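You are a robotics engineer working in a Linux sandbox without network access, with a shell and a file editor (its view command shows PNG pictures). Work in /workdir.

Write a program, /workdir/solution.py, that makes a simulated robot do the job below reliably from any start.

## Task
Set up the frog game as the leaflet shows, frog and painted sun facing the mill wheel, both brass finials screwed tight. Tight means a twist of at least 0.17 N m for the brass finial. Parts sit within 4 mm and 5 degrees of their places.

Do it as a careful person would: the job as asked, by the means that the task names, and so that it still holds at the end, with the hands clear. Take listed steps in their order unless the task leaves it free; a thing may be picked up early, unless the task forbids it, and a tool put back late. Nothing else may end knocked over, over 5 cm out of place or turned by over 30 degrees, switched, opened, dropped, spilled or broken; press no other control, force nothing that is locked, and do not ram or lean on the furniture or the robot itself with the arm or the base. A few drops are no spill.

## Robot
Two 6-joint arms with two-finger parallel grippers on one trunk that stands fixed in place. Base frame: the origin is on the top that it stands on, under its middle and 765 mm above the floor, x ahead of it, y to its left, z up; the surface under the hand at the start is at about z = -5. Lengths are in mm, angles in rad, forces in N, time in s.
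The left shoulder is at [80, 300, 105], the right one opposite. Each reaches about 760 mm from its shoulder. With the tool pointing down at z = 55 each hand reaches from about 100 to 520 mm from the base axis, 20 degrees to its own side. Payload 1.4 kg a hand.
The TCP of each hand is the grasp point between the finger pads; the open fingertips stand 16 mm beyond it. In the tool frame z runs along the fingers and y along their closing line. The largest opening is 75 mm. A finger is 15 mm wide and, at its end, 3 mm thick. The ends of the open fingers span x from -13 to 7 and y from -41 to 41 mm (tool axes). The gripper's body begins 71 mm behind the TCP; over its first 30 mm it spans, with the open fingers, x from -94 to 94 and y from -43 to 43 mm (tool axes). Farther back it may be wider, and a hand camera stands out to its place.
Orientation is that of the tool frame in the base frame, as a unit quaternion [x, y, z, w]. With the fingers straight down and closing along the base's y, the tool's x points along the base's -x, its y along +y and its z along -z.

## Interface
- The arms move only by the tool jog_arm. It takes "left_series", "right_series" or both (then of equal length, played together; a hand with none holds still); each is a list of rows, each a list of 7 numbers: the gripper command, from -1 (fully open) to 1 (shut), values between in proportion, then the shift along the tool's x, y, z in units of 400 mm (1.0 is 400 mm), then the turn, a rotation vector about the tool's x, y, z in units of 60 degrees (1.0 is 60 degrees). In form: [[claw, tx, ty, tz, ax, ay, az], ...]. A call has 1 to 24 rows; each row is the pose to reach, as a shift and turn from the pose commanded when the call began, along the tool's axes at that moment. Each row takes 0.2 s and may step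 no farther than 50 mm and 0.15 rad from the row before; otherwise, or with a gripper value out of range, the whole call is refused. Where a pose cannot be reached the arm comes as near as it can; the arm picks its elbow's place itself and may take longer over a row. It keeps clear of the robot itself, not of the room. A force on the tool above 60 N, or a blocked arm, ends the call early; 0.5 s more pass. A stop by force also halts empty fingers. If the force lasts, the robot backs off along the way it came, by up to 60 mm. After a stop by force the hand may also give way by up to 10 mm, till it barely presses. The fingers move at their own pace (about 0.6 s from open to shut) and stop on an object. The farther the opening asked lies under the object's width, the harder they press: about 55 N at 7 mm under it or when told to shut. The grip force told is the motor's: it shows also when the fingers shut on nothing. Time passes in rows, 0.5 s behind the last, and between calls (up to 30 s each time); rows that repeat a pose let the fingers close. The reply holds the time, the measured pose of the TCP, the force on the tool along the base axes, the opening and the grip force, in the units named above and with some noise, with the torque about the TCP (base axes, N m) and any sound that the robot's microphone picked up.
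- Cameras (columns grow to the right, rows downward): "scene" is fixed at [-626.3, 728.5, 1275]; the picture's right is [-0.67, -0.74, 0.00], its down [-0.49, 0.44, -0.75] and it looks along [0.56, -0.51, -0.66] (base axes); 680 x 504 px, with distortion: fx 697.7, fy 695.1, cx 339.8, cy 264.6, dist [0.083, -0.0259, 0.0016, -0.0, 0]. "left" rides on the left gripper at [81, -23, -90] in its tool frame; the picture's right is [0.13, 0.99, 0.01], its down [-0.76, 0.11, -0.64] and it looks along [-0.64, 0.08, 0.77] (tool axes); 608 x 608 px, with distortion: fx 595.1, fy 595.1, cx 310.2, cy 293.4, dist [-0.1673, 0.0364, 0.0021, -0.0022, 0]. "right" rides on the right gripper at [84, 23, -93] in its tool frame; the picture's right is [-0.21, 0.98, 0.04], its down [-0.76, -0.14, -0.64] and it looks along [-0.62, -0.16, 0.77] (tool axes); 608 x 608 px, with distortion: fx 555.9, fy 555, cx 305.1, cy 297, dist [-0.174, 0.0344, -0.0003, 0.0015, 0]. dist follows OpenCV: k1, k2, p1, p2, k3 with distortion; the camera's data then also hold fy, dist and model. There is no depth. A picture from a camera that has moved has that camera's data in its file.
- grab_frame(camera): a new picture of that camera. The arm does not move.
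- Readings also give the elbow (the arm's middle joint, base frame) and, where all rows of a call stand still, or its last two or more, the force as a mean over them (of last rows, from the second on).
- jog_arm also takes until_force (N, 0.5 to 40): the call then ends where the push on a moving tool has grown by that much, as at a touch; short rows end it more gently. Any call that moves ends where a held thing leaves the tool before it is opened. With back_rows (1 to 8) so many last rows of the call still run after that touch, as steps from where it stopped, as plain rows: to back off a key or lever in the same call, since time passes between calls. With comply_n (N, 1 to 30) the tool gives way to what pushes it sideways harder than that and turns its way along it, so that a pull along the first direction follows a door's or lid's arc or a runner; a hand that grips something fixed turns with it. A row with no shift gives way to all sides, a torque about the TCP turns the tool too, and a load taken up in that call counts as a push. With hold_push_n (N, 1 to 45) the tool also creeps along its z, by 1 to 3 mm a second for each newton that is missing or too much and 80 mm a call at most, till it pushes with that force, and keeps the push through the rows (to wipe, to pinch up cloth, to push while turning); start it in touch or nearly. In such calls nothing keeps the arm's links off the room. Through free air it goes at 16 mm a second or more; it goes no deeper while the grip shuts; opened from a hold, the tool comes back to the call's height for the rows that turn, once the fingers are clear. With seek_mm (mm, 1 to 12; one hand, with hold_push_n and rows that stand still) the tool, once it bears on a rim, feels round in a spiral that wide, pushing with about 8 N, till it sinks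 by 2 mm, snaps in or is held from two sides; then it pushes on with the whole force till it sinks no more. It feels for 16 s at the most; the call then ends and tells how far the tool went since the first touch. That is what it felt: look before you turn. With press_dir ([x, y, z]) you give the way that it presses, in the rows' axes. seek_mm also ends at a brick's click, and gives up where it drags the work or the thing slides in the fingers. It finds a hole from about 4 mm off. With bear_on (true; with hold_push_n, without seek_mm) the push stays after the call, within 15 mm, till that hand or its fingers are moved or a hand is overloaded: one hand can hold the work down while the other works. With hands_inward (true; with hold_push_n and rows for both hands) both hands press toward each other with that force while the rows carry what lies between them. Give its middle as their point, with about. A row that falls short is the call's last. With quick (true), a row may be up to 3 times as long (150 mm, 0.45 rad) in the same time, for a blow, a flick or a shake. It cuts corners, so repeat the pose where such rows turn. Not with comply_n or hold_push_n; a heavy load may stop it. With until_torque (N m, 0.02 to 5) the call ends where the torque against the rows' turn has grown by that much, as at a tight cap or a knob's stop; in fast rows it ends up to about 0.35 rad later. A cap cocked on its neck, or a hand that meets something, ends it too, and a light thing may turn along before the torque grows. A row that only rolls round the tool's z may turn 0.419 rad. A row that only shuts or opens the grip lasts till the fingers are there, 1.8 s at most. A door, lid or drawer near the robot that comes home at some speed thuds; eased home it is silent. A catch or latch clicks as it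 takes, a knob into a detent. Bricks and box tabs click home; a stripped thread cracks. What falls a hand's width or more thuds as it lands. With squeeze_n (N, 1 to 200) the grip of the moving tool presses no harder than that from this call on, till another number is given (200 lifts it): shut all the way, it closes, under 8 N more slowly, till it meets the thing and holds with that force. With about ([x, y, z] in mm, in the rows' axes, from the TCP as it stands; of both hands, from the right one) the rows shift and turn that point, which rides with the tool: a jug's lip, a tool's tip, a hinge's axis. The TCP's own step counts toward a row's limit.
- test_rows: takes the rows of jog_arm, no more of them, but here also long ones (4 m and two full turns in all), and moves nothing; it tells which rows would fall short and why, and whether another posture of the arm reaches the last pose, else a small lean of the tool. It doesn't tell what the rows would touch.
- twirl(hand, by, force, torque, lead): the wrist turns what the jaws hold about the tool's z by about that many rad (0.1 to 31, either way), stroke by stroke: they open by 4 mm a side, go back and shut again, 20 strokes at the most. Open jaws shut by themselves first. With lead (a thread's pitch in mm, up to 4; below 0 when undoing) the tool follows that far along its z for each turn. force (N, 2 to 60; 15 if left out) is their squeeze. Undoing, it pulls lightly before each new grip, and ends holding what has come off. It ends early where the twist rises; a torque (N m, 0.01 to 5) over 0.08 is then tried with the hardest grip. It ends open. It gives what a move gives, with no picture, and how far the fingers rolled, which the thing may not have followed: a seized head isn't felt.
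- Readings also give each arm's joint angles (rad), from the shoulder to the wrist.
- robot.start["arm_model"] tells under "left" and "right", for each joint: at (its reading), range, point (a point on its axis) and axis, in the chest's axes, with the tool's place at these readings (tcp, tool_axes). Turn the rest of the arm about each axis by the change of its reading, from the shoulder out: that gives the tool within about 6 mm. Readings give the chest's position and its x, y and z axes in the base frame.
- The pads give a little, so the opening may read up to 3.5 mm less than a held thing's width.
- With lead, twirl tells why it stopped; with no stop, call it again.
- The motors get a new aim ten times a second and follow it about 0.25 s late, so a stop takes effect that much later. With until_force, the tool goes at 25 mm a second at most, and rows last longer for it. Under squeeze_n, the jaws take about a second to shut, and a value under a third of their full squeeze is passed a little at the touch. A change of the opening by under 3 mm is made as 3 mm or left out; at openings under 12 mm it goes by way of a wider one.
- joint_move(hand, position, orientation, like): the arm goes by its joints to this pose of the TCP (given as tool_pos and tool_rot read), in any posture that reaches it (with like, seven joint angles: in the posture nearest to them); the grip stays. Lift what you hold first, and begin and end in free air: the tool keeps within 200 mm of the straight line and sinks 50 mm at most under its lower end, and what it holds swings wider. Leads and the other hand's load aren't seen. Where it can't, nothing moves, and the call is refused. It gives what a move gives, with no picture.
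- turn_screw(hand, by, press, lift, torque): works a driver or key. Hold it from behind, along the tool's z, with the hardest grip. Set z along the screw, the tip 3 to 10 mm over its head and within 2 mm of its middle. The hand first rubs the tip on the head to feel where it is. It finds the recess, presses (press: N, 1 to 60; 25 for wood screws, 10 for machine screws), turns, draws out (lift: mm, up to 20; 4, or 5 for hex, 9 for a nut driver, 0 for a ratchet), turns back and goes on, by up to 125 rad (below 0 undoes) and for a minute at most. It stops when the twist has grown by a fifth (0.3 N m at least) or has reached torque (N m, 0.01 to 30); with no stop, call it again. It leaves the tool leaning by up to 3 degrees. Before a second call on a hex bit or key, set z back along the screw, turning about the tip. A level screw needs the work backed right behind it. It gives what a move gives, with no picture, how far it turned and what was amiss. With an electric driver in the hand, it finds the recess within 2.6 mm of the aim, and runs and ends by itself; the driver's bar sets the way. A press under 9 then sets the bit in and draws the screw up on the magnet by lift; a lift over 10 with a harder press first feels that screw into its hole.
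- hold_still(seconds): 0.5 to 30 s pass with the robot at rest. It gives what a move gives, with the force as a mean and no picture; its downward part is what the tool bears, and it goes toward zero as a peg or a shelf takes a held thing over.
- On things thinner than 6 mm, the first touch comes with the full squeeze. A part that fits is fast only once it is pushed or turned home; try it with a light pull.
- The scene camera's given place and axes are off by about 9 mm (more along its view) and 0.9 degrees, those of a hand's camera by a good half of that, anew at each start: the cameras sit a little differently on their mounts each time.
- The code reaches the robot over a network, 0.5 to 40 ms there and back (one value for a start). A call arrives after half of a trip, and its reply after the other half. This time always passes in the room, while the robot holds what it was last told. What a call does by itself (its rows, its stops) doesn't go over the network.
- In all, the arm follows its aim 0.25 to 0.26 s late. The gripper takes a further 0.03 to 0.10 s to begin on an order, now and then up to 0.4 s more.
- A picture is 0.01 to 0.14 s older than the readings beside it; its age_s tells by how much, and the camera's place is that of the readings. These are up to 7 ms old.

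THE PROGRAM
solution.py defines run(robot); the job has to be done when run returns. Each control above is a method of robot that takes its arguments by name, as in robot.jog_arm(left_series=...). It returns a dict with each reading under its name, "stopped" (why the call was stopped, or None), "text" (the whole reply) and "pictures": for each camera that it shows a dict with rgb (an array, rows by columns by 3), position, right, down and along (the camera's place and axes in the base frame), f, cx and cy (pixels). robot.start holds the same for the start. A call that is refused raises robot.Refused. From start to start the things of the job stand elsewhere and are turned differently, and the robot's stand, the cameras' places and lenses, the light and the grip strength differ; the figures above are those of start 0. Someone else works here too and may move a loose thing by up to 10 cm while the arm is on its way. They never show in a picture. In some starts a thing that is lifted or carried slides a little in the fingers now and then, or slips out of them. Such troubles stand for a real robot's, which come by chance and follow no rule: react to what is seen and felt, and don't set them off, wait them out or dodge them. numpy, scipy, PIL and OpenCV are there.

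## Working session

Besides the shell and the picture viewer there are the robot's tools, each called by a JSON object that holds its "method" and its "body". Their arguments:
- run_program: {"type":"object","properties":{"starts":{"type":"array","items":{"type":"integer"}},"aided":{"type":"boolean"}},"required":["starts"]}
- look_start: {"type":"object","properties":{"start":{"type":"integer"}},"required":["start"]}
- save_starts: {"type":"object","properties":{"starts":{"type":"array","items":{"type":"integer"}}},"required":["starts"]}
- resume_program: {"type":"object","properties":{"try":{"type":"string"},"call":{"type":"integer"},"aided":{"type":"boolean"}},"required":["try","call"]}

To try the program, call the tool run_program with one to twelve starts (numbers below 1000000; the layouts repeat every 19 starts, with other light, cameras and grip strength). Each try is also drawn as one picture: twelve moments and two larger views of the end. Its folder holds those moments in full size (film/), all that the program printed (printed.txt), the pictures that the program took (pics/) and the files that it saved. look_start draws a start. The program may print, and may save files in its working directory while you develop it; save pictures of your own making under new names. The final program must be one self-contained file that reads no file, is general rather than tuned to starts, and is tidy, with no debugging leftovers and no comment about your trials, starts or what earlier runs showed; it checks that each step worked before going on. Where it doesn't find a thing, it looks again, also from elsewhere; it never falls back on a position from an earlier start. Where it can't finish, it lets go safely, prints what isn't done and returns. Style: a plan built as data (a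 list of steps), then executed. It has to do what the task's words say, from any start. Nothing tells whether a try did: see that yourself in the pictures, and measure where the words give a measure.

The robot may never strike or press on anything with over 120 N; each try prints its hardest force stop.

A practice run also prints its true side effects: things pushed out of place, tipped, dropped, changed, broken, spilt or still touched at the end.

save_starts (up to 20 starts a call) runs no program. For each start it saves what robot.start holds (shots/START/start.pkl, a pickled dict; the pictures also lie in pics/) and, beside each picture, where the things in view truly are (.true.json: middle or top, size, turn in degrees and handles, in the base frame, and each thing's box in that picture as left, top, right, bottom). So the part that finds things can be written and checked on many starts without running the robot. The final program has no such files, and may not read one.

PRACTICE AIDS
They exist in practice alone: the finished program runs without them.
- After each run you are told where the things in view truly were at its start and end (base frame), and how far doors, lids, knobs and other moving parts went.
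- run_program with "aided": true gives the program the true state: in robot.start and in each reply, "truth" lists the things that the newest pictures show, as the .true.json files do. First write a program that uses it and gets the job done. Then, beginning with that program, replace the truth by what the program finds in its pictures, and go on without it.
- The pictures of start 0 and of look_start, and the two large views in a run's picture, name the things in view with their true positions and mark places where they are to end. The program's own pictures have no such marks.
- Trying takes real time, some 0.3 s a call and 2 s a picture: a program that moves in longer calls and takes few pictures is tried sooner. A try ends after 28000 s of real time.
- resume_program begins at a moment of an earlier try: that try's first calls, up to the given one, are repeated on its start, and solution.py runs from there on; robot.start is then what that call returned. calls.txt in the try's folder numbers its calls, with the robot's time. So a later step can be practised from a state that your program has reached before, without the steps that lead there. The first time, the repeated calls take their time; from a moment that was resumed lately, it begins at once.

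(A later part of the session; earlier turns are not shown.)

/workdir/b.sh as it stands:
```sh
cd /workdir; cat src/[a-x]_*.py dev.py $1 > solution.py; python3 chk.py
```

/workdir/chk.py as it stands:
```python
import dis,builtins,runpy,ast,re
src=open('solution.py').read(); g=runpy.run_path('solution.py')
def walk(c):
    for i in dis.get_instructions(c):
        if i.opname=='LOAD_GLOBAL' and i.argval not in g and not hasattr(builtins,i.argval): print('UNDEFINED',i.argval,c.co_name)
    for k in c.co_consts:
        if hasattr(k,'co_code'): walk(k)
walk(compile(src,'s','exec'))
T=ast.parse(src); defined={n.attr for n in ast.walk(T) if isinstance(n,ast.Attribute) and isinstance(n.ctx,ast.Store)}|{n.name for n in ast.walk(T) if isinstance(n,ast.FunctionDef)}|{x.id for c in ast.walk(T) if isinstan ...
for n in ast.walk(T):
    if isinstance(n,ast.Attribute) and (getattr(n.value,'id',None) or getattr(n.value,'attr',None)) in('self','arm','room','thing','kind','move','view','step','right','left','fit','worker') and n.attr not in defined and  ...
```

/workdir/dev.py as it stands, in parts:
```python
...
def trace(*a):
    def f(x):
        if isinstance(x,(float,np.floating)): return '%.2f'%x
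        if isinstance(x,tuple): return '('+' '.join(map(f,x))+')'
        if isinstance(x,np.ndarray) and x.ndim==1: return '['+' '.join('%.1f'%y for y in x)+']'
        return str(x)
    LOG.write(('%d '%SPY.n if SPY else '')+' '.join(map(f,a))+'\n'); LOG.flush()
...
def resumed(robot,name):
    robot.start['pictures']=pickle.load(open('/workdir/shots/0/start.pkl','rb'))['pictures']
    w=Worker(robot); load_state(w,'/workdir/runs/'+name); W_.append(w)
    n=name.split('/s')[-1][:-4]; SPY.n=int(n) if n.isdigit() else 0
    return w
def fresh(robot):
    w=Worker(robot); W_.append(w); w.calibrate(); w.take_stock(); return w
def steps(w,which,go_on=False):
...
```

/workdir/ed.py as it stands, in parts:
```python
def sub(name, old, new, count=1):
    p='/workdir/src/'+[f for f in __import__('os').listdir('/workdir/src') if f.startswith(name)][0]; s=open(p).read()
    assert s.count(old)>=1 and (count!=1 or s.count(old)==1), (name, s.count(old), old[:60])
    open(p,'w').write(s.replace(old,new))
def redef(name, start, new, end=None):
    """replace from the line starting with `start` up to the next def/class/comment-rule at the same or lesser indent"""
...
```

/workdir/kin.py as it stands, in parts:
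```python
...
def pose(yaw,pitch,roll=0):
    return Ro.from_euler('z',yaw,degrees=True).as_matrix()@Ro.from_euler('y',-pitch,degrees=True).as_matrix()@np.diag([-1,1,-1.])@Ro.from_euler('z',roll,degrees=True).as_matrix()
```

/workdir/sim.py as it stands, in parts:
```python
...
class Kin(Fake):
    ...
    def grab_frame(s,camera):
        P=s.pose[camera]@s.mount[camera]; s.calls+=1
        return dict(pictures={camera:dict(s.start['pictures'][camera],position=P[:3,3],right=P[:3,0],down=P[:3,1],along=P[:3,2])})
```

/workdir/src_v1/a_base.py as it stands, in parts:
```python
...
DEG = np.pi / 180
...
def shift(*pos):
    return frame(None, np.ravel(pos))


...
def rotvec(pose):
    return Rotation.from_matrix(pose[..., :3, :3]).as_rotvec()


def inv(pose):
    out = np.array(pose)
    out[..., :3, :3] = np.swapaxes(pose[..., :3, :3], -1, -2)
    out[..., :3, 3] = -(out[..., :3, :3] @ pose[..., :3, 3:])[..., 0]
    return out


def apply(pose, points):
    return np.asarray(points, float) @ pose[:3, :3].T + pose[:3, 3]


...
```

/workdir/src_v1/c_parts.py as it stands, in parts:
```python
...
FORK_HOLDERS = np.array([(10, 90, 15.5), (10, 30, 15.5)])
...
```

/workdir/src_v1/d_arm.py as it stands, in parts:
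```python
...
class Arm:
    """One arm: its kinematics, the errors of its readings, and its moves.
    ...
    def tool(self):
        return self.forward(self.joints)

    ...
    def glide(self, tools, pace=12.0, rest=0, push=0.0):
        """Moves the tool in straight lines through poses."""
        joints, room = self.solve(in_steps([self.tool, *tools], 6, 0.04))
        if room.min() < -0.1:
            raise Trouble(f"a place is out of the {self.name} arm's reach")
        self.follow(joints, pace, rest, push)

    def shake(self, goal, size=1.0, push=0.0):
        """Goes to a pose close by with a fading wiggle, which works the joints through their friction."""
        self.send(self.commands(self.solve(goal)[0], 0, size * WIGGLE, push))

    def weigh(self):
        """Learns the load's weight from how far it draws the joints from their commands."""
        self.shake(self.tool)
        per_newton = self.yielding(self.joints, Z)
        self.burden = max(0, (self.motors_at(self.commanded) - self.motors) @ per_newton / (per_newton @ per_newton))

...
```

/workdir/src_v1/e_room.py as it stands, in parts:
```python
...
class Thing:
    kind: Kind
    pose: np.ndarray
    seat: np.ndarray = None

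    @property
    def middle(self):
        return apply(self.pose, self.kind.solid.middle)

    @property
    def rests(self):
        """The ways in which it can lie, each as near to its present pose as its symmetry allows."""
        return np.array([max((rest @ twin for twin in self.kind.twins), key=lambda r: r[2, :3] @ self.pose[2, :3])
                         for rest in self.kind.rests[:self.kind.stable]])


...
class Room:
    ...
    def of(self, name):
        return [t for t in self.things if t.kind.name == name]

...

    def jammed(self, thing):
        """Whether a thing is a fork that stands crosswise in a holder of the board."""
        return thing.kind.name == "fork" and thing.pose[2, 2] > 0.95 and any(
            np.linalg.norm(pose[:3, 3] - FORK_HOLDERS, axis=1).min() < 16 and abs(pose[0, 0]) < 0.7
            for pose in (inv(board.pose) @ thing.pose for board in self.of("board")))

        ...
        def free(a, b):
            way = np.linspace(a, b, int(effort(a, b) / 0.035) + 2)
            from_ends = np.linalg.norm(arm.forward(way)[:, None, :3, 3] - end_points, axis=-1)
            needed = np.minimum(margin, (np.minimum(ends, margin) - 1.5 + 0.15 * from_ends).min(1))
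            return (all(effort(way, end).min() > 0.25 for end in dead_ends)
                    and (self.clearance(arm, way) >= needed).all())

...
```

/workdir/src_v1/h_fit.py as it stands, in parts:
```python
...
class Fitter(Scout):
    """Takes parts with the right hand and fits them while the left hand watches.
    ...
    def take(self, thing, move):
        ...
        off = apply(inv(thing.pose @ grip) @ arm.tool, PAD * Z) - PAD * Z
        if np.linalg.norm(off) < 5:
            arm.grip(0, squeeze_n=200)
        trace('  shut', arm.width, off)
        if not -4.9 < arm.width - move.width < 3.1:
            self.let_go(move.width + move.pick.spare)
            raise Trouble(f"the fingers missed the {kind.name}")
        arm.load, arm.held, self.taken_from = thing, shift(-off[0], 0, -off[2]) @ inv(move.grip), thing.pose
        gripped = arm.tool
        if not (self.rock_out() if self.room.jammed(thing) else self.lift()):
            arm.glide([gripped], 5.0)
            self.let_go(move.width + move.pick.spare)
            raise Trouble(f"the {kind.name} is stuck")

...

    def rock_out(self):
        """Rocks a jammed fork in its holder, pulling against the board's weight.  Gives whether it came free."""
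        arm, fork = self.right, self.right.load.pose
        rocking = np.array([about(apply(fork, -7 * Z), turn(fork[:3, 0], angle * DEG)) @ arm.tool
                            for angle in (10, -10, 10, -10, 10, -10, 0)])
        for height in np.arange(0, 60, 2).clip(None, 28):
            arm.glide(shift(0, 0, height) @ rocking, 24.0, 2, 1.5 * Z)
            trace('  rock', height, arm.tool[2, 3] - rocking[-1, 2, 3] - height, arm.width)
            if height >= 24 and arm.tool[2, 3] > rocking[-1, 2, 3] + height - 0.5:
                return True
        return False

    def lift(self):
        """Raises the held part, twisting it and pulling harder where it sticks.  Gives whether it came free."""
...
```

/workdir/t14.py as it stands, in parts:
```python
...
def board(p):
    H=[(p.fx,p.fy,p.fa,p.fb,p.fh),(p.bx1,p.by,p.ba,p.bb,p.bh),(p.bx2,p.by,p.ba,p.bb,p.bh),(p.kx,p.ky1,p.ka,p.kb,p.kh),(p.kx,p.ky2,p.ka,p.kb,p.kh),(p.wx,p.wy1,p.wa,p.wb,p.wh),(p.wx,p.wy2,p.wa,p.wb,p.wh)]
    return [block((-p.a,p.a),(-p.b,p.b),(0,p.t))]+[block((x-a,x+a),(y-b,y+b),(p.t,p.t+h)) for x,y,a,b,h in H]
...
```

```bash
cd /workdir && ls shots | sort -n | tr '\n' ' '; cat > t93.py <<'E'
import glob,json,numpy as np
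for s in sorted(int(x.split('/')[1]) for x in glob.glob('shots/*')):
    T={}
    for f in glob.glob(f'shots/{s}/pics/*.true.json'):
        d=json.load(open(f)); d=d if isinstance(d,list) else d.get('things',d.get('truth'))
        for t in d:
            if all(np.linalg.norm(np.subtract(x['centre'],t['centre']))>3 for x in T.setdefault(t['name'],[])): T[t['name']].append(t)
    if 'frog board' not in T: print(s,'no board'); continue
    b=T['frog board'][0]; a=np.radians(b['yaw']+90); R=np.array([[np.cos(a),np.sin(a),0],[-np.sin(a),np.cos(a),0],[0,0,1]])
    def rel(t): return '%s y%d t%d'%((R@np.subtract(t['centre'],b['centre'])).round().astype(int).tolist(),(t['yaw']-b['yaw']+180)%360-180,t.get('tilt',0))
    print(s,s%19,'|',' '.join('frog '+rel(t) for t in T.get('brass frog',[])),'|',' '.join('wh '+rel(t) for t in T.get('mill wheel',[])),'|',' '.join('f '+rel(t) for t in T.get('mill fork',[])))
E
python3 t93.py
```

```text
0 1 2 3 4 5 6 7 8 9 10 11 12 13 14 15 16 17 18 19 20 22 23 26 27 33 38 0 0 | frog [-97, 59, 27] y-180 t0 | wh [143, -61, 9] y7 t11 | f [10, 90, 19] y0 t0 f [3, 54, 18] y96 t0
1 no board
2 no board
3 3 | frog [-96, 140, 17] y142 t0 | wh [136, -35, 8] y-105 t11 | f [10, 90, 18] y0 t0 f [-16, 42, 17] y22 t0
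4 4 | frog [-98, 136, 17] y108 t0 | wh [143, -16, 8] y-35 t0 | f [-9, 91, 17] y-91 t0 f [10, 30, 18] y-9 t0
5 5 | frog [-40, 80, 26] y-94 t0 | wh [110, -25, 8] y-130 t0 | f [10, 89, 18] y0 t0 f [10, 29, 18] y0 t0
6 no board
7 no board
8 no board
9 no board
10 10 | frog [-59, 98, 26] y-154 t2 | wh [5, -28, 8] y0 t0 | f [10, 90, 18] y8 t0 f [10, 30, 18] y0 t0
11 no board
12 12 | frog [127, -106, 26] y-176 t0 | wh [-108, 153, -1] y-26 t0 | f [-9, 70, 17] y170 t0 f [15, 49, 17] y-5 t0
13 no board
14 no board
15 no board
16 no board
17 no board
18 no board
19 0 | frog [-97, 59, 27] y-180 t0 | wh [143, -61, 9] y7 t11 | f [10, 90, 19] y0 t0 f [3, 54, 18] y96 t0
20 no board
22 3 | frog [-96, 140, 17] y142 t0 | wh [136, -35, 8] y-105 t11 | f [10, 90, 18] y0 t0
23 4 | frog [-98, 136, 17] y108 t0 | wh [143, -16, 8] y-35 t0 | f [-9, 91, 17] y-91 t0 f [10, 30, 18] y-10 t0
26 no board
27 no board
33 no board
38 0 | frog [-97, 59, 27] y-180 t0 | wh [146, -60, 9] y7 t0 | f [10, 90, 19] y0 t0 f [3, 54, 18] y96 t0
```

```bash
cd /workdir && ls sv | tr '\n' ' ' | cut -c1-600; cat > t93.py <<'E'
import glob,json,pickle,numpy as np
for s in range(19):
    T={}
    try: D=pickle.load(open(f'/workdir/sv/t{s}.pkl','rb'))
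    except Exception as e: print(s,e); continue
    for n,d in D:
        for t in d:
            if all(np.linalg.norm(np.subtract(x['centre'],t['centre']))>8 for x in T.setdefault(t['name'],[])): T[t['name']].append(t)
    if 'frog board' not in T: print(s,'no board'); continue
    b=T['frog board'][0]; a=np.radians(b['yaw']+90); R=np.array([[np.cos(a),np.sin(a),0],[-np.sin(a),np.cos(a),0],[0,0,1]])
    def rel(t): return '%s y%d t%d'%((R@np.subtract(t['centre'],b['centre'])).round().astype(int).tolist(),(t['yaw']-b['yaw']+180)%360-180,t.get('tilt',0))
    print(s,'|',' '.join('frog '+rel(t) for t in T.get('brass frog',[])),'|',' '.join('wh '+rel(t) for t in T.get('mill wheel',[])),'|',' '.join('f '+rel(t) for t in T.get('mill fork',[])))
E
python3 t93.py
```

```text
0.pkl 1.pkl 10.pkl 11.pkl 12.pkl 13.pkl 14.pkl 15.pkl 16.pkl 17.pkl 18.pkl 2.pkl 3.pkl 4.pkl 5.pkl 6.pkl 7.pkl 8.pkl 9.pkl b0.pkl b1.pkl b10.pkl b11.pkl b12.pkl b13.pkl b14.pkl b15.pkl b16.pkl b17.pkl b18.pkl b2.pkl b3.pkl b4.pkl b5.pkl b6.pkl b7.pkl b8.pkl b9.pkl c0.pkl c043_start38.pkl c047_start43.pkl c047_start49.pkl c047_start50.pkl c047_start53.pkl c047_start55.pkl c047_start56.pkl c1.pkl c10.pkl c11.pkl c12.pkl c13.pkl c14.pkl c15.pkl c16.pkl c17.pkl c18.pkl c2.pkl c3.pkl c4.pkl c5.pkl c6.pkl c7.pkl c8.pkl c9.pkl d0.pkl d1.pkl d10.pkl d11.pkl d12.pkl d13.pkl d14.pkl d15.pkl d16.pkl d17.
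0 | frog [-97, 59, 27] y-180 t0 | wh [143, -61, 9] y7 t11 | f [10, 90, 19] y0 t0 f [3, 54, 18] y96 t0
1 | frog [156, -22, 26] y52 t0 | wh [-12, -113, 9] y-124 t0 | f [23, 112, 18] y178 t0 f [10, 30, 19] y-90 t0
2 | frog [-39, 71, 26] y-172 t0 | wh [63, 23, 9] y-180 t0 | f [11, 89, 19] y0 t0 f [-12, 24, 18] y-81 t0
3 | frog [-96, 140, 17] y142 t0 | wh [136, -35, 8] y-105 t11 | f [10, 90, 18] y0 t0 f [-16, 42, 17] y22 t0
4 | frog [-98, 136, 17] y108 t0 | wh [143, -16, 8] y-35 t0 | f [-9, 91, 17] y-91 t0 f [10, 30, 18] y-9 t0
5 | frog [-40, 80, 26] y-94 t0 | wh [110, -25, 8] y-130 t0 | f [10, 89, 18] y0 t0 f [10, 29, 18] y0 t0
6 | frog [-97, 189, 15] y-113 t39 | wh [32, -109, 8] y-95 t11 | f [-14, 91, 18] y-158 t0 f [-9, 34, 18] y-3 t6
7 | frog [-53, -118, 26] y-41 t0 | wh [110, -106, 8] y-109 t0 | f [9, 91, 18] y-8 t0 f [10, 30, 18] y-9 t0
8 | frog [-72, 4, 26] y145 t2 | wh [102, -76, 9] y-36 t0 | f [10, 90, 19] y0 t0 f [10, 30, 19] y0 t0
9 | frog [-115, 181, 13] y-147 t41 | wh [198, -45, -1] y0 t101 | f [9, 90, 19] y0 t0 f [-18, 25, 18] y-10 t0
10 | frog [-59, 98, 26] y-154 t2 | wh [5, -28, 8] y0 t0 | f [10, 90, 18] y8 t0 f [10, 30, 18] y0 t0
11 | frog [3, -54, 26] y-17 t0 | wh [131, -87, 8] y-7 t0 | f [10, 90, 18] y1 t0 f [10, 8, 17] y82 t0
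12 | frog [127, -106, 26] y-176 t0 | wh [-108, 153, -1] y-26 t0 | f [-9, 70, 17] y170 t0 f [15, 49, 17] y-5 t0
13 | frog [-126, 116, 26] y8 t0 | wh [138, -89, 9] y72 t0 | f [9, 90, 19] y0 t0 f [9, 30, 19] y0 t0
14 | frog [-238, 80, 5] y-90 t102 | wh [67, 2, 8] y-52 t11 | f [10, 90, 19] y0 t0 f [30, 52, 18] y169 t0
15 | frog [-56, 66, 26] y-167 t2 | wh [85, -64, 8] y-171 t11 | f [11, 89, 19] y0 t0 f [11, 29, 19] y0 t0
16 | frog [-157, 99, 26] y-71 t2 | wh [144, -63, 8] y-160 t11 | f [11, 90, 18] y0 t0 f [11, 29, 18] y-180 t0
17 | frog [-117, 117, 26] y-91 t0 | wh [89, -87, 9] y-70 t11 | f [9, 90, 19] y-9 t0 f [-3, 52, 18] y20 t0
18 | frog [163, -39, 26] y90 t0 | wh [-8, -96, 9] y154 t0 | f [38, 102, 18] y166 t0 f [11, 30, 19] y0 t0
```

```bash
cd /workdir && cat ed.py && cat > /tmp/e1.py <<'E'
import sys; sys.path.insert(0,'/workdir')
from ed import *
sub('e','''    seat: np.ndarray = None

    @property
    def middle''','''    seat: np.ndarray = None
    stuck: bool = False

    @property
    def middle''')
redef('e','    def jammed','''    def in_holder(self, thing):
        """Whether a thing is a fork that stands in a holder of the board."""
        return thing.kind.name == "fork" and thing.pose[2, 2] > 0.95 and any(
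            cdist(apply(board.pose, FORK_HOLDERS), [thing.pose[:3, 3]]).min() < 16 for board in self.of("board"))

    def jammed(self, thing):
        """Whether a thing is a fork that stands crosswise in its holder, or has stuck there."""
        crosswise = any(abs(board.pose[:3, 0] @ thing.pose[:3, 0]) < 0.7 for board in self.of("board"))
        return self.in_holder(thing) and (crosswise or thing.stuck)
''')
sub('h','''        gripped = arm.tool
        if not (self.rock_out() if self.room.jammed(thing) else self.lift()):
''','''        gripped, room = arm.tool, self.room
        if not (self.rock_out() if room.jammed(thing) else self.ease_out() if room.in_holder(thing) else self.lift()):
''')
sub('h','''    def rock_out(self):''','''    def ease_out(self):
        """Wiggles a fork out of its holder, pulling too weakly to stir the board.  Gives whether it came free."""
        arm, fork, gripped = self.right, self.right.load, self.right.tool
        for _ in range(12):
            height = arm.tool[2, 3] - gripped[2, 3]
            trace('  ease', arm.tool[:3, 3] - gripped[:3, 3], rotvec(arm.tool @ inv(gripped)) / DEG)
            if height > fork.kind.depth:
                arm.glide([shift(0, 0, fork.kind.rise) @ gripped], 8.0, 2)
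                arm.weigh()
                return True
            arm.shake(shift(0, 0, height + 2.5) @ gripped, 0.8, 1.0 * Z)
        fork.stuck = True
        return False

    def rock_out(self):''')
E
python3 /tmp/e1.py && diff -r src src_v1 | head -70
cat > ex24.py <<'E'
def tell(w,tag,names=('fork','wheel','frog board')):
    T=SPY.grab_frame(camera='scene')['truth']
    trace('TRUTH',tag,[(t['name'][-5:],np.round(t['centre'],1).tolist(),t.get('yaw'),t.get('tilt')) for t in T if any(n in t['name'] for n in names)])
def main(robot):
    w=resumed(robot,'066_start1014/s236.pkl'); arm=w.right; glide=Arm.shake
    tell(w,'gripped')
    def g(a,*x,**k): glide(a,*x,**k); tell(w,'shaken')
    Arm.shake=g
    trace(w.room.in_holder(arm.load),w.room.jammed(arm.load),w.ease_out(),arm.burden)
E
sh b.sh ex24.py
```

```text
def sub(name, old, new, count=1):
    p='/workdir/src/'+[f for f in __import__('os').listdir('/workdir/src') if f.startswith(name)][0]; s=open(p).read()
    assert s.count(old)>=1 and (count!=1 or s.count(old)==1), (name, s.count(old), old[:60])
    open(p,'w').write(s.replace(old,new))
def redef(name, start, new, end=None):
    """replace from the line starting with `start` up to the next def/class/comment-rule at the same or lesser indent"""
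    import re,os
    p='/workdir/src/'+[f for f in os.listdir('/workdir/src') if f.startswith(name)][0]; s=open(p).read()
    assert s.count('\n'+start)==1,(name,start,s.count('\n'+start))
    i=s.index('\n'+start)+1; ind=len(start)-len(start.lstrip())
    m=re.compile(r'\n\n+ {0,%d}\S'%ind).search(s,i)
    j=m.start() if m else len(s.rstrip('\n'))
    open(p,'w').write(s[:i]+new.strip('\n')+s[j:])
diff -r src/e_room.py src_v1/e_room.py
26d25
<     stuck: bool = False
125,129d123
<     def in_holder(self, thing):
<         """Whether a thing is a fork that stands in a holder of the board."""
<         return thing.kind.name == "fork" and thing.pose[2, 2] > 0.95 and any(
<             cdist(apply(board.pose, FORK_HOLDERS), [thing.pose[:3, 3]]).min() < 16 for board in self.of("board"))
< 
131,133c125,128
<         """Whether a thing is a fork that stands crosswise in its holder, or has stuck there."""
<         crosswise = any(abs(board.pose[:3, 0] @ thing.pose[:3, 0]) < 0.7 for board in self.of("board"))
<         return self.in_holder(thing) and (crosswise or thing.stuck)
---
>         """Whether a thing is a fork that stands crosswise in a holder of the board."""
>         return thing.kind.name == "fork" and thing.pose[2, 2] > 0.95 and any(
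>             np.linalg.norm(pose[:3, 3] - FORK_HOLDERS, axis=1).min() < 16 and abs(pose[0, 0]) < 0.7
>             for pose in (inv(board.pose) @ thing.pose for board in self.of("board")))
diff -r src/h_fit.py src_v1/h_fit.py
62,63c62,63
<         gripped, room = arm.tool, self.room
<         if not (self.rock_out() if room.jammed(thing) else self.ease_out() if room.in_holder(thing) else self.lift()):
---
>         gripped = arm.tool
>         if not (self.rock_out() if self.room.jammed(thing) else self.lift()):
79,92d78
< 
<     def ease_out(self):
<         """Wiggles a fork out of its holder, pulling too weakly to stir the board.  Gives whether it came free."""
<         arm, fork, gripped = self.right, self.right.load, self.right.tool
<         for _ in range(12):
<             height = arm.tool[2, 3] - gripped[2, 3]
<             trace('  ease', arm.tool[:3, 3] - gripped[:3, 3], rotvec(arm.tool @ inv(gripped)) / DEG)
<             if height > fork.kind.depth:
<                 arm.glide([shift(0, 0, fork.kind.rise) @ gripped], 8.0, 2)
<                 arm.weigh()
<                 return True
<             arm.shake(shift(0, 0, height + 2.5) @ gripped, 0.8, 1.0 * Z)
<         fork.stuck = True
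<         return False
ATTR? min 1388
ATTR? min 1016
ATTR? clip 1389
```

{"method": "resume_program", "body": {"try": "065_start1014", "call": 215, "aided": true}}

```text
start 1014: the program ran to its end; ended at 501 s after 14 calls; force stops 0; side effects: sp fork0 is still touched; picture: runs/069_start1014/film.png
truly, at the start (base frame, mm): frog game cabinet middle [451.0, -186.0, 27.0], turned -86.0 degrees; grooved post middle [274.0, 9.0, 75.0], turned 96.0 degrees; side fence middle [330.0, 136.0, 61.0], turned -84.0 degrees; mill fork middle [391.0, -381.0, 31.0], turned -95.0 degrees; arched bridge middle [253.0, -611.0, 13.0], turned -159.0 degrees; grooved post middle [414.0, 25.0, 75.0], turned 2.0 degrees; side fence middle [337.0, 77.0, 61.0], turned -84.0 degrees; mill fork middle [396.0, -441.0, 31.0], turned -95.0 degrees; arched bridge middle [405.0, -496.0, 13.0], turned -85.0 degrees; sun panel middle [324.0, 196.0, 74.0], turned -174.0 degrees; mill wheel middle [505.0, -570.0, 21.0], turned 165.0 degrees; brass frog middle [343.0, -593.0, 39.0], turned -127.0 degrees; brass finial middle [541.0, -477.0, 21.0], turned 175.0 degrees; brass finial middle [532.0, -417.0, 21.0], turned -178.0 degrees; unsealed sauce bottle middle [581.0, 368.0, 104.0], turned -12.0 degrees; fence board middle [334.0, 106.0, 16.0], turned -84.0 degrees
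truly, at the end (base frame, mm): frog game cabinet middle [451.0, -186.0, 27.0], turned -86.0 degrees; grooved post middle [274.0, 9.0, 75.0], turned 96.0 degrees; side fence middle [330.0, 136.0, 61.0], turned -84.0 degrees; mill fork middle [388.0, -379.0, 52.0], turned -95.0 degrees; arched bridge middle [252.0, -609.0, 13.0], turned -160.0 degrees; grooved post middle [414.0, 25.0, 75.0], turned 2.0 degrees; side fence middle [337.0, 77.0, 61.0], turned -84.0 degrees; mill fork middle [396.0, -440.0, 31.0], turned -95.0 degrees; arched bridge middle [405.0, -495.0, 13.0], turned -86.0 degrees; sun panel middle [324.0, 196.0, 74.0], turned -174.0 degrees; mill wheel middle [503.0, -573.0, 21.0], turned 165.0 degrees; brass frog middle [448.0, -186.0, 78.0], turned -86.0 degrees; brass finial middle [541.0, -477.0, 21.0], turned 175.0 degrees; brass finial middle [532.0, -416.0, 21.0], turned -178.0 degrees; frog board middle [388.0, -471.0, 13.0], turned -86.0 degrees; capper bell middle [343.0, 497.0, 262.0], slid to -0.0 (shut 0.0, open 20.0)
truly, parts that move: capper bell slides from 0 (shut) to 20 (open) mm: -0 at the start, -0 to -0 on the way, -0 at the end
```

```bash
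cd /workdir; cut -c1-300 runs/069_start1014/log.txt
```

```text
237 TRUTH gripped [(' fork', [391.0, -381.0, 31.0], -95.0, 0), (' fork', [396.0, -441.0, 31.0], -95.0, 0), ('wheel', [504.0, -573.0, 21.0], 165.0, 11), ('board', [388.0, -472.0, 13.0], -86.0, 0)]
237   ease [0.0 0.0 0.0] [0.0 0.0 0.0]
239 TRUTH shaken [(' fork', [391.0, -380.0, 35.0], -95.0, 0), (' fork', [396.0, -440.0, 31.0], -95.0, 0), ('wheel', [503.0, -573.0, 21.0], 165.0, 11), ('board', [388.0, -471.0, 13.0], -86.0, 0)]
239   ease [-0.0 -0.1 3.2] [-0.2 0.2 0.0]
241 TRUTH shaken [(' fork', [391.0, -380.0, 39.0], -95.0, 0), (' fork', [396.0, -440.0, 31.0], -95.0, 0), ('wheel', [503.0, -573.0, 21.0], 165.0, 11), ('board', [388.0, -471.0, 13.0], -86.0, 0)]
241   ease [0.0 0.2 6.9] [-0.2 0.2 0.0]
243 TRUTH shaken [(' fork', [391.0, -380.0, 42.0], -95.0, 0), (' fork', [396.0, -440.0, 31.0], -95.0, 0), ('wheel', [503.0, -573.0, 21.0], 165.0, 11), ('board', [388.0, -471.0, 13.0], -86.0, 0)]
243   ease [0.3 0.3 9.9] [-0.1 0.2 0.1]
245 TRUTH shaken [(' fork', [393.0, -380.0, 45.0], -95.0, 0), (' fork', [396.0, -440.0, 31.0], -95.0, 0), ('wheel', [503.0, -573.0, 21.0], 165.0, 11), ('board', [388.0, -471.0, 13.0], -86.0, 0)]
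245   ease [0.9 0.5 13.5] [-0.1 -0.1 -0.2]
247 TRUTH shaken [(' fork', [393.0, -380.0, 49.0], -95.0, 0), (' fork', [396.0, -440.0, 31.0], -95.0, 0), ('wheel', [503.0, -573.0, 21.0], 165.0, 11), ('board', [388.0, -471.0, 13.0], -86.0, 0)]
247   ease [1.6 0.3 17.5] [-0.2 -0.1 -0.1]
250 TRUTH shaken [(' fork', [388.0, -379.0, 52.0], -95.0, 1), (' fork', [396.0, -440.0, 31.0], -95.0, 0), ('wheel', [503.0, -573.0, 21.0], 165.0, 11), ('board', [388.0, -471.0, 13.0], -86.0, 0)]
250 True False True 0.77
```

```bash
cd /workdir; diff -rq src src_v1; cat t8.py par.sh; ls runs | tail -4; cat runs/065_start1013/printed.txt; tail -5 runs/065_start1013/calls.txt
```

```text
Files src/e_room.py and src_v1/e_room.py differ
Files src/h_fit.py and src_v1/h_fit.py differ
from lib import *
for s in map(int,sys.argv[1:]):
    w=room_of(s); room=w.room; R=w.right; cab=w.cabinet.pose; out=[]; t0=time.time()
    for st in PLAN:
        name=st.part
        if not [t for t in room.of(name) if t.seat is None]: continue
        th=w.loose(name); K=th.kind; goals=np.array([cab@st.seat@t@g for g in st.way.goals for t in K.twins]); txt=name[:3]+'%d:'%np.linalg.norm(th.middle[:2]-R.base[:2]); hop=0
        try:
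            for hop in range(6):
                m,aim,_=w.choose(st,th); txt+="V"*(aim is not st)
                a=np.arccos(-(th.pose@m.grip)[2,2])/DEG; b=np.arccos(-(m.pose@m.grip)[2,2])/DEG
                txt+='[%d %.0f/%.0f %s%.1f]'%(m.width,a,b,'p%.1f '%m.pick.cost if m.pick.cost else '',m.cost); th.pose=m.pose
                if m.goal is not None and aim is st: break
            if name in('panel','fence'): txt+='x%.0f g%d'%(apply(m.grip,PAD*Z)[0],m.goal)
            if name=='finial': out.append('n%d'%len(w.strokes(apply(cab,st.seat[:3,3]+KNOB*Z))))
        except Trouble as e: txt+='XX'+('pick' if 'where' in str(e) else 'goal')
        th.pose=cab@st.seat; th.seat=st.seat
        if "XX" in txt or "V" in txt or hop>1 or "p" in txt[4:]: out.append(txt)
    print(s,' '.join(out),'%.0fs'%(time.time()-t0))
import resource; print(resource.getrusage(resource.RUSAGE_SELF).ru_maxrss//1000)
export OMP_NUM_THREADS=1 OPENBLAS_NUM_THREADS=1; (python3 $1 0 1 2 3 4 5 6 7 8 9 >/tmp/o1 2>&1 & python3 $1 10 11 12 13 14 15 16 17 18 >/tmp/o2 2>&1; wait); cat /tmp/o1 /tmp/o2 | grep -v STATE
066_start1014
067_start1014
068_start1014
069_start1014
Stopped: the finial is not where it was.
Not done: the left finial, screwed tight
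2188 4498.8 s jog_arm
2189 4498.8 s grab_frame
2190 4501.4 s jog_arm
2191 4501.5 s grab_frame
2192 4505.5 s jog_arm
```

View /workdir/runs/065_start1013/film.png

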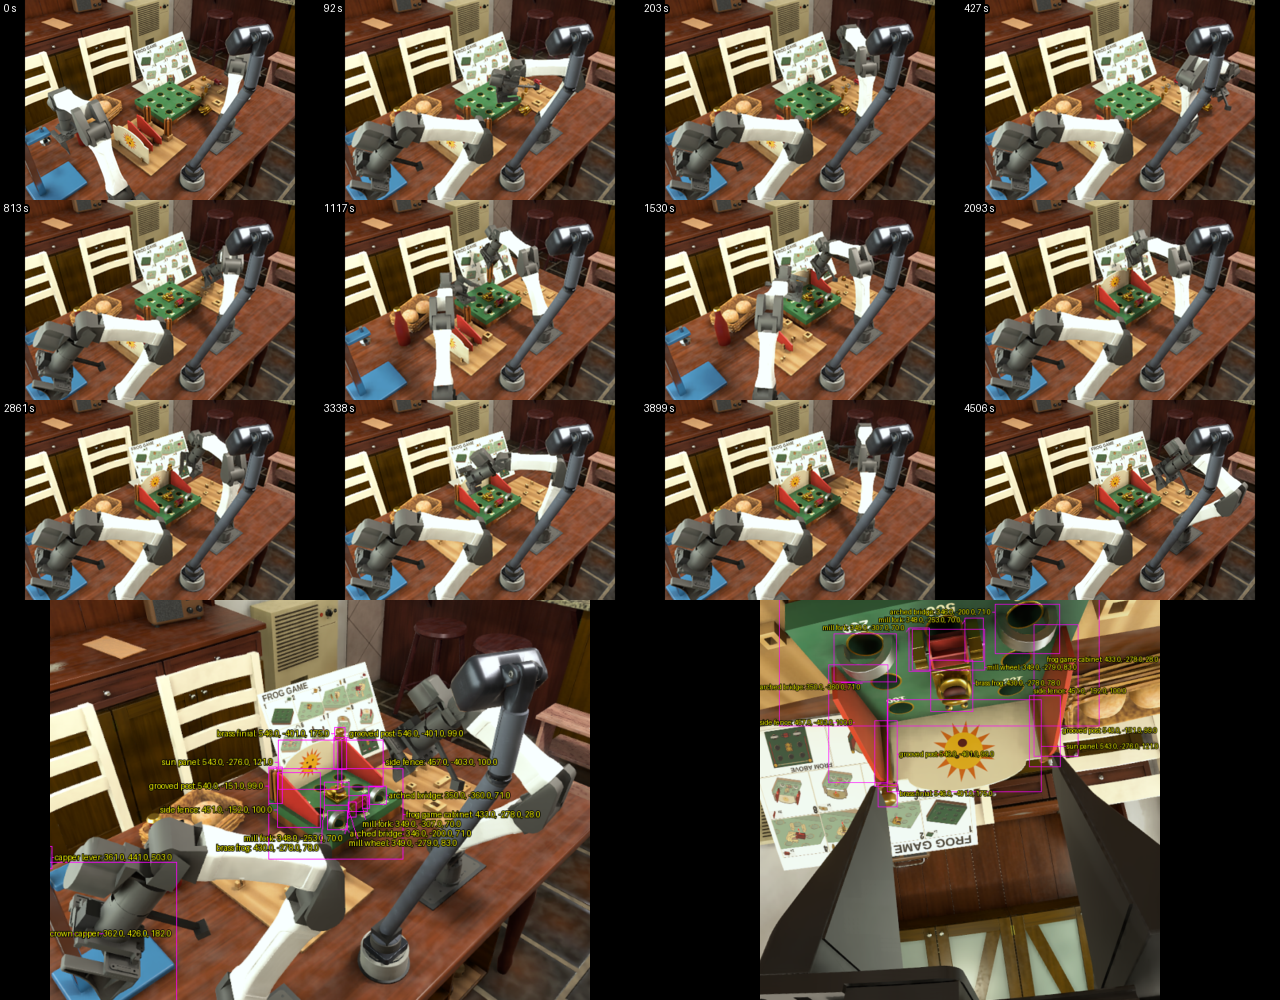

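```bash
cd /workdir && cat > ex25.py <<'E'
def main(robot):
    w=fresh(robot)
    steps(w,[1,2])
E
sh b.sh ex25.py
```

```text
ATTR? min 1388
ATTR? min 1016
ATTR? clip 1389
```

{"method": "run_program", "body": {"starts": [4,10,17,26], "aided": true}}

```text
start 4: the program ran to its end; ended at 554 s after 256 calls; force stops 0; side effects: none; picture: runs/070_start4/film.png
truly, at the start (base frame, mm): frog game cabinet middle [377.0, -324.0, 31.0], turned -98.0 degrees; grooved post middle [222.0, -103.0, 79.0], turned -90.0 degrees; side fence middle [290.0, 18.0, 65.0], turned -90.0 degrees; mill fork middle [257.0, -498.0, 34.0], turned 171.0 degrees; arched bridge middle [52.0, -636.0, 25.0], turned -123.0 degrees; grooved post middle [362.0, -102.0, 79.0], turned 90.0 degrees; side fence middle [291.0, -42.0, 65.0], turned -90.0 degrees; mill fork middle [267.0, -561.0, 35.0], turned -107.0 degrees; arched bridge middle [272.0, -598.0, 17.0], turned 21.0 degrees; sun panel middle [290.0, 78.0, 78.0], turned -180.0 degrees; mill wheel middle [392.0, -625.0, 25.0], turned -133.0 degrees; brass frog middle [175.0, -441.0, 34.0], turned 10.0 degrees; brass finial middle [461.0, -548.0, 13.0], turned 82.0 degrees; brass finial middle [374.0, -709.0, 25.0], turned 55.0 degrees; crown capper middle [422.0, 381.0, 185.0], turned -8.0 degrees; frog board middle [253.0, -589.0, 17.0], turned -98.0 degrees
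truly, at the end (base frame, mm): frog game cabinet middle [377.0, -324.0, 31.0], turned -98.0 degrees; grooved post middle [222.0, -103.0, 79.0], turned -90.0 degrees; side fence middle [290.0, 18.0, 65.0], turned -90.0 degrees; mill fork middle [289.0, -339.0, 73.0], turned -98.0 degrees; arched bridge middle [52.0, -636.0, 25.0], turned -123.0 degrees; grooved post middle [362.0, -102.0, 79.0], turned 90.0 degrees; side fence middle [291.0, -42.0, 65.0], turned -90.0 degrees; mill fork middle [296.0, -285.0, 73.0], turned -98.0 degrees; arched bridge middle [272.0, -599.0, 17.0], turned 21.0 degrees; sun panel middle [290.0, 78.0, 78.0], turned -180.0 degrees; mill wheel middle [394.0, -628.0, 25.0], turned -133.0 degrees; brass frog middle [175.0, -441.0, 34.0], turned 10.0 degrees; brass finial middle [461.0, -548.0, 13.0], turned 82.0 degrees; capper bell middle [420.0, 367.0, 265.0], slid to -0.0 (shut 0.0, open 20.0); crown capper middle [422.0, 381.0, 185.0], turned -8.0 degrees; capper lever middle [424.0, 397.0, 507.0], turned to -80.0 degrees (shut -80.0, open 20.0)
truly, parts that move: capper bell slides from 0 (shut) to 20 (open) mm: -0 at the start, -0 to -0 on the way, -0 at the end; capper lever turns from -80 (shut) to 20 (open) degrees: -80 at the start, -80 to -80 on the way, -80 at the end

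start 10: the program ran to its end; ended at 609 s after 270 calls; force stops 0; side effects: none; picture: runs/070_start10/film.png
truly, at the start (base frame, mm): frog game cabinet middle [404.0, -251.0, 30.0], turned -94.0 degrees; grooved post middle [273.0, -46.0, 78.0], turned -91.0 degrees; side fence middle [344.0, 73.0, 64.0], turned -91.0 degrees; mill fork middle [315.0, -435.0, 34.0], turned -86.0 degrees; arched bridge middle [121.0, -635.0, 24.0], turned 140.0 degrees; grooved post middle [413.0, -48.0, 78.0], turned -176.0 degrees; side fence middle [343.0, 13.0, 64.0], turned -91.0 degrees; mill fork middle [311.0, -495.0, 34.0], turned -94.0 degrees; arched bridge middle [251.0, -641.0, 16.0], turned 138.0 degrees; sun panel middle [345.0, 133.0, 77.0], turned -1.0 degrees; mill wheel middle [302.0, -552.0, 24.0], turned -94.0 degrees; brass frog middle [247.0, -422.0, 42.0], turned 112.0 degrees; brass finial middle [403.0, -590.0, 24.0], turned 21.0 degrees; crown capper middle [402.0, 456.0, 184.0], turned -4.0 degrees; unsealed sauce bottle middle [552.0, 213.0, 106.0], turned -37.0 degrees; frog board middle [299.0, -524.0, 16.0], turned -94.0 degrees
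truly, at the end (base frame, mm): frog game cabinet middle [404.0, -251.0, 30.0], turned -94.0 degrees; grooved post middle [273.0, -46.0, 78.0], turned -91.0 degrees; side fence middle [344.0, 73.0, 64.0], turned -91.0 degrees; mill fork middle [318.0, -272.0, 72.0], turned -94.0 degrees; arched bridge middle [121.0, -635.0, 24.0], turned 140.0 degrees; grooved post middle [413.0, -48.0, 78.0], turned -176.0 degrees; side fence middle [343.0, 13.0, 64.0], turned -91.0 degrees; mill fork middle [321.0, -218.0, 72.0], turned -94.0 degrees; arched bridge middle [251.0, -641.0, 16.0], turned 138.0 degrees; sun panel middle [345.0, 133.0, 77.0], turned -1.0 degrees; mill wheel middle [299.0, -551.0, 24.0], turned -94.0 degrees; brass frog middle [247.0, -422.0, 42.0], turned 112.0 degrees; brass finial middle [403.0, -590.0, 24.0], turned 21.0 degrees; frog board middle [299.0, -524.0, 16.0], turned -94.0 degrees; fence board middle [344.0, 43.0, 19.0], turned -91.0 degrees
truly, parts that move: capper bell slides from 0 (shut) to 20 (open) mm: -0 at the start, -0 to -0 on the way, -0 at the end; capper lever turns from -80 (shut) to 20 (open) degrees: -80 at the start, -80 to -80 on the way, -80 at the end

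start 17: the program ran to its end; ended at 520 s after 246 calls; force stops 0; side effects: none; picture: runs/070_start17/film.png
truly, at the start (base frame, mm): frog game cabinet middle [427.0, -287.0, 26.0], turned -93.0 degrees; grooved post middle [275.0, -32.0, 73.0], turned -12.0 degrees; side fence middle [369.0, 71.0, 59.0], turned -102.0 degrees; mill fork middle [349.0, -467.0, 30.0], turned -103.0 degrees; arched bridge middle [153.0, -640.0, 9.0], turned -116.0 degrees; grooved post middle [412.0, -62.0, 73.0], turned 78.0 degrees; side fence middle [356.0, 12.0, 59.0], turned -102.0 degrees; mill fork middle [335.0, -504.0, 29.0], turned -74.0 degrees; arched bridge middle [483.0, -533.0, 12.0], turned -154.0 degrees; sun panel middle [382.0, 129.0, 72.0], turned -12.0 degrees; mill wheel middle [417.0, -649.0, 20.0], turned -164.0 degrees; brass frog middle [225.0, -431.0, 37.0], turned 175.0 degrees; brass finial middle [422.0, -486.0, 20.0], turned -129.0 degrees; brass finial middle [377.0, -545.0, 20.0], turned 16.0 degrees; crown capper middle [426.0, 425.0, 180.0], turned -4.0 degrees; capper bell middle [425.0, 410.0, 260.0], slid to -0.0 (shut 0.0, open 20.0)
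truly, at the end (base frame, mm): frog game cabinet middle [427.0, -287.0, 26.0], turned -93.0 degrees; grooved post middle [275.0, -32.0, 73.0], turned -12.0 degrees; side fence middle [369.0, 71.0, 59.0], turned -102.0 degrees; mill fork middle [341.0, -310.0, 68.0], turned -92.0 degrees; arched bridge middle [153.0, -640.0, 9.0], turned -116.0 degrees; grooved post middle [412.0, -62.0, 73.0], turned 78.0 degrees; side fence middle [356.0, 12.0, 59.0], turned -102.0 degrees; mill fork middle [343.0, -256.0, 68.0], turned -93.0 degrees; arched bridge middle [483.0, -534.0, 12.0], turned -154.0 degrees; sun panel middle [382.0, 129.0, 72.0], turned -12.0 degrees; mill wheel middle [417.0, -650.0, 20.0], turned -164.0 degrees; brass frog middle [225.0, -431.0, 37.0], turned 175.0 degrees; brass finial middle [422.0, -486.0, 20.0], turned -129.0 degrees; brass finial middle [377.0, -545.0, 20.0], turned 16.0 degrees; capper bell middle [425.0, 410.0, 260.0], slid to -0.0 (shut 0.0, open 20.0); crown capper middle [426.0, 425.0, 180.0], turned -4.0 degrees
truly, parts that move: capper bell slides from 0 (shut) to 20 (open) mm: -0 at the start, -0 to -0 on the way, -0 at the end

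start 26: the program ran to its end; ended at 584 s after 265 calls; force stops 0; side effects: none; picture: runs/070_start26/film.png
truly, at the start (base frame, mm): frog game cabinet middle [451.0, -186.0, 27.0], turned -86.0 degrees; grooved post middle [274.0, 9.0, 75.0], turned 96.0 degrees; side fence middle [330.0, 136.0, 61.0], turned -84.0 degrees; mill fork middle [391.0, -381.0, 31.0], turned -94.0 degrees; arched bridge middle [253.0, -611.0, 13.0], turned -159.0 degrees; grooved post middle [414.0, 25.0, 75.0], turned 3.0 degrees; side fence middle [337.0, 77.0, 61.0], turned -84.0 degrees; mill fork middle [396.0, -441.0, 31.0], turned -95.0 degrees; arched bridge middle [405.0, -496.0, 13.0], turned -85.0 degrees; sun panel middle [324.0, 196.0, 74.0], turned -174.0 degrees; mill wheel middle [505.0, -570.0, 21.0], turned 165.0 degrees; brass frog middle [343.0, -593.0, 39.0], turned -127.0 degrees; brass finial middle [541.0, -477.0, 21.0], turned 175.0 degrees; brass finial middle [532.0, -417.0, 21.0], turned -178.0 degrees; unsealed sauce bottle middle [581.0, 368.0, 104.0], turned -12.0 degrees; fence board middle [334.0, 106.0, 16.0], turned -84.0 degrees
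truly, at the end (base frame, mm): frog game cabinet middle [451.0, -186.0, 27.0], turned -86.0 degrees; grooved post middle [274.0, 9.0, 75.0], turned 96.0 degrees; side fence middle [330.0, 136.0, 61.0], turned -84.0 degrees; mill fork middle [369.0, -220.0, 69.0], turned -85.0 degrees; arched bridge middle [253.0, -611.0, 13.0], turned -159.0 degrees; grooved post middle [414.0, 25.0, 75.0], turned 3.0 degrees; side fence middle [337.0, 77.0, 61.0], turned -84.0 degrees; mill fork middle [364.0, -166.0, 69.0], turned -85.0 degrees; arched bridge middle [405.0, -496.0, 13.0], turned -85.0 degrees; sun panel middle [324.0, 196.0, 74.0], turned -174.0 degrees; mill wheel middle [504.0, -573.0, 21.0], turned 165.0 degrees; brass frog middle [343.0, -593.0, 39.0], turned -127.0 degrees; brass finial middle [541.0, -477.0, 21.0], turned 175.0 degrees; brass finial middle [532.0, -417.0, 21.0], turned -178.0 degrees; capper bell middle [343.0, 497.0, 262.0], slid to -0.0 (shut 0.0, open 20.0); crown capper middle [342.0, 512.0, 181.0], turned 4.0 degrees
truly, parts that move: capper bell slides from 0 (shut) to 20 (open) mm: -0 at the start, -0 to -0 on the way, -0 at the end; capper lever turns from -80 (shut) to 20 (open) degrees: -80 at the start, -80 to -80 on the way, -80 at the end
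```

```bash
cd /workdir; for d in runs/070_*; do echo $d; grep "ease\|TROUBLE\|LOST\|rock\| lift\|sits\|FAILED" $d/log.txt | cut -c1-110; done
```

```text
runs/070_start10
180   ease [0.0 0.0 0.0] [0.0 0.0 0.0]
181   ease [-0.2 -0.2 3.1] [-0.1 0.0 -0.2]
182   ease [-0.2 -0.1 6.6] [-0.1 -0.0 -0.1]
183   ease [-0.5 -0.4 9.8] [-0.2 0.0 0.0]
184   ease [0.4 -0.2 13.1] [-0.2 -0.2 -0.0]
185   ease [0.1 0.3 16.5] [-0.1 -0.3 0.1]
215  sits fork rl 0.69 262 True [-0.0 0.1 -0.4] [-0.1 0.4 -0.4]
231   ease [0.0 0.0 0.0] [0.0 0.0 0.0]
232   ease [0.3 -0.7 1.9] [-0.2 -0.1 -0.3]
233   ease [0.5 -0.5 5.4] [-0.2 -0.2 -0.3]
234   ease [0.1 -0.5 8.8] [-0.2 -0.1 0.1]
235   ease [0.6 -0.2 12.5] [-0.1 -0.0 -0.1]
236   ease [0.8 0.4 17.0] [-0.1 -0.1 0.1]
267  sits fork rl 0.72 241 True [-0.2 -0.2 -0.6] [-0.4 0.4 -1.1]
runs/070_start17
162   ease [0.0 0.0 0.0] [0.0 0.0 0.0]
163   ease [-0.2 -0.6 1.1] [-0.1 0.1 0.3]
164   ease [-0.1 -0.5 2.1] [-0.1 0.1 0.2]
165   ease [-0.0 -0.5 3.9] [-0.1 0.1 0.2]
166   ease [0.0 -0.5 5.4] [-0.1 0.1 0.1]
167   ease [-0.2 -0.4 7.1] [-0.1 0.1 0.1]
168   ease [-0.3 -0.3 8.2] [-0.1 0.1 0.1]
169   ease [-0.1 -0.4 10.9] [0.0 0.1 0.2]
170   ease [0.5 -0.6 14.9] [0.0 0.0 0.1]
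200  sits fork rl 0.68 252 True [-0.1 0.2 -0.2] [-0.2 0.1 -0.1]
217   lift 0 [-0.4 0.2 -3.6]
243  sits fork rl 0.70 254 True [-0.3 -0.0 -0.2] [-0.3 0.1 -0.1]
runs/070_start26
173   ease [0.0 0.0 0.0] [0.0 0.0 0.0]
174   ease [0.2 -0.2 1.9] [-0.1 0.0 0.2]
175   ease [0.1 -0.1 3.3] [-0.0 0.1 0.2]
176   ease [0.4 -0.1 6.7] [-0.2 -0.0 0.1]
177   ease [0.2 0.2 10.0] [-0.2 -0.3 0.1]
178   ease [0.7 0.2 13.6] [-0.1 -0.1 -0.1]
179   ease [0.4 0.2 17.4] [-0.1 -0.0 -0.1]
211  sits fork rl 0.70 267 True [-0.2 0.0 -0.2] [-0.0 0.3 0.0]
226   ease [0.0 0.0 0.0] [0.0 0.0 0.0]
227   ease [0.2 -0.0 2.1] [0.1 0.1 0.2]
228   ease [-0.1 -0.2 4.2] [-0.1 0.0 0.1]
229   ease [-0.2 -0.2 6.6] [-0.1 0.0 0.1]
230   ease [0.0 -0.2 7.5] [-0.0 0.1 0.3]
231   ease [-0.2 -0.1 9.2] [-0.0 0.1 0.2]
232   ease [-0.1 -0.4 10.8] [-0.1 0.2 0.2]
233   ease [0.2 -0.3 13.6] [-0.1 -0.1 0.1]
234   ease [0.9 -0.3 17.3] [-0.1 -0.4 0.1]
262  sits fork rl 0.74 241 True [-0.1 0.0 -0.2] [-0.2 0.1 -0.2]
runs/070_start4
170   lift 0 [-1.3 0.6 -1.8]
203  sits fork rl 0.73 243 True [-0.2 0.1 -0.3] [0.1 -0.1 0.1]
218   ease [0.0 0.0 0.0] [0.0 0.0 0.0]
219   ease [-0.1 -0.2 2.4] [0.0 0.1 0.1]
220   ease [0.2 -0.2 5.7] [-0.1 0.0 0.1]
221   ease [0.2 -0.3 9.1] [-0.1 0.0 0.0]
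222   ease [0.3 -0.3 12.3] [-0.1 0.0 -0.3]
223   ease [0.3 -0.3 15.8] [-0.1 -0.1 -0.3]
253  sits fork rl 0.74 259 True [-0.4 0.2 -0.4] [0.1 0.4 -0.1]
```

```bash
cd /workdir && grep -n "for _ in range(12)" src/h_fit.py; python3 - <<'E'
import sys; sys.path.insert(0,'/workdir')
from ed import *
s=open('/workdir/src/h_fit.py').read()
if 'for _ in range(12):\n            height' in s: sub('h','for _ in range(12):\n            height','for _ in range(18):\n            height')
E
grep -n -A14 "def ease_out" src/h_fit.py; grep "##" runs/070_start26/log.txt; ls runs/070_start26/*.pkl
```

```text
83:        for _ in range(12):
80:    def ease_out(self):
81-        """Wiggles a fork out of its holder, pulling too weakly to stir the board.  Gives whether it came free."""
82-        arm, fork, gripped = self.right, self.right.load, self.right.tool
83-        for _ in range(18):
84-            height = arm.tool[2, 3] - gripped[2, 3]
85-            trace('  ease', arm.tool[:3, 3] - gripped[:3, 3], rotvec(arm.tool @ inv(gripped)) / DEG)
86-            if height > fork.kind.depth:
87-                arm.glide([shift(0, 0, fork.kind.rise) @ gripped], 8.0, 2)
88-                arm.weigh()
89-                return True
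90-            arm.shake(shift(0, 0, height + 2.5) @ gripped, 0.8, 1.0 * Z)
91-        fork.stuck = True
92-        return False
93-
94-    def rock_out(self):
160 ## step 1 fork
181 ## held
211 ## step 2 fork
236 ## held
262 ## end
runs/070_start26/meta.pkl
runs/070_start26/s160.pkl
runs/070_start26/s181.pkl
runs/070_start26/s211.pkl
runs/070_start26/s236.pkl
runs/070_start26/s262.pkl
```

```bash
cd /workdir && cat > ex26.py <<'E'
def main(robot):
    w=resumed(robot,'070_start26/s160.pkl')
    def fail(self):
        self.right.load.stuck=True; return False
    Fitter.ease_out=fail
    steps(w,[1])
E
sh b.sh ex26.py
```

```text
ATTR? min 1388
ATTR? min 1016
ATTR? clip 1389
```

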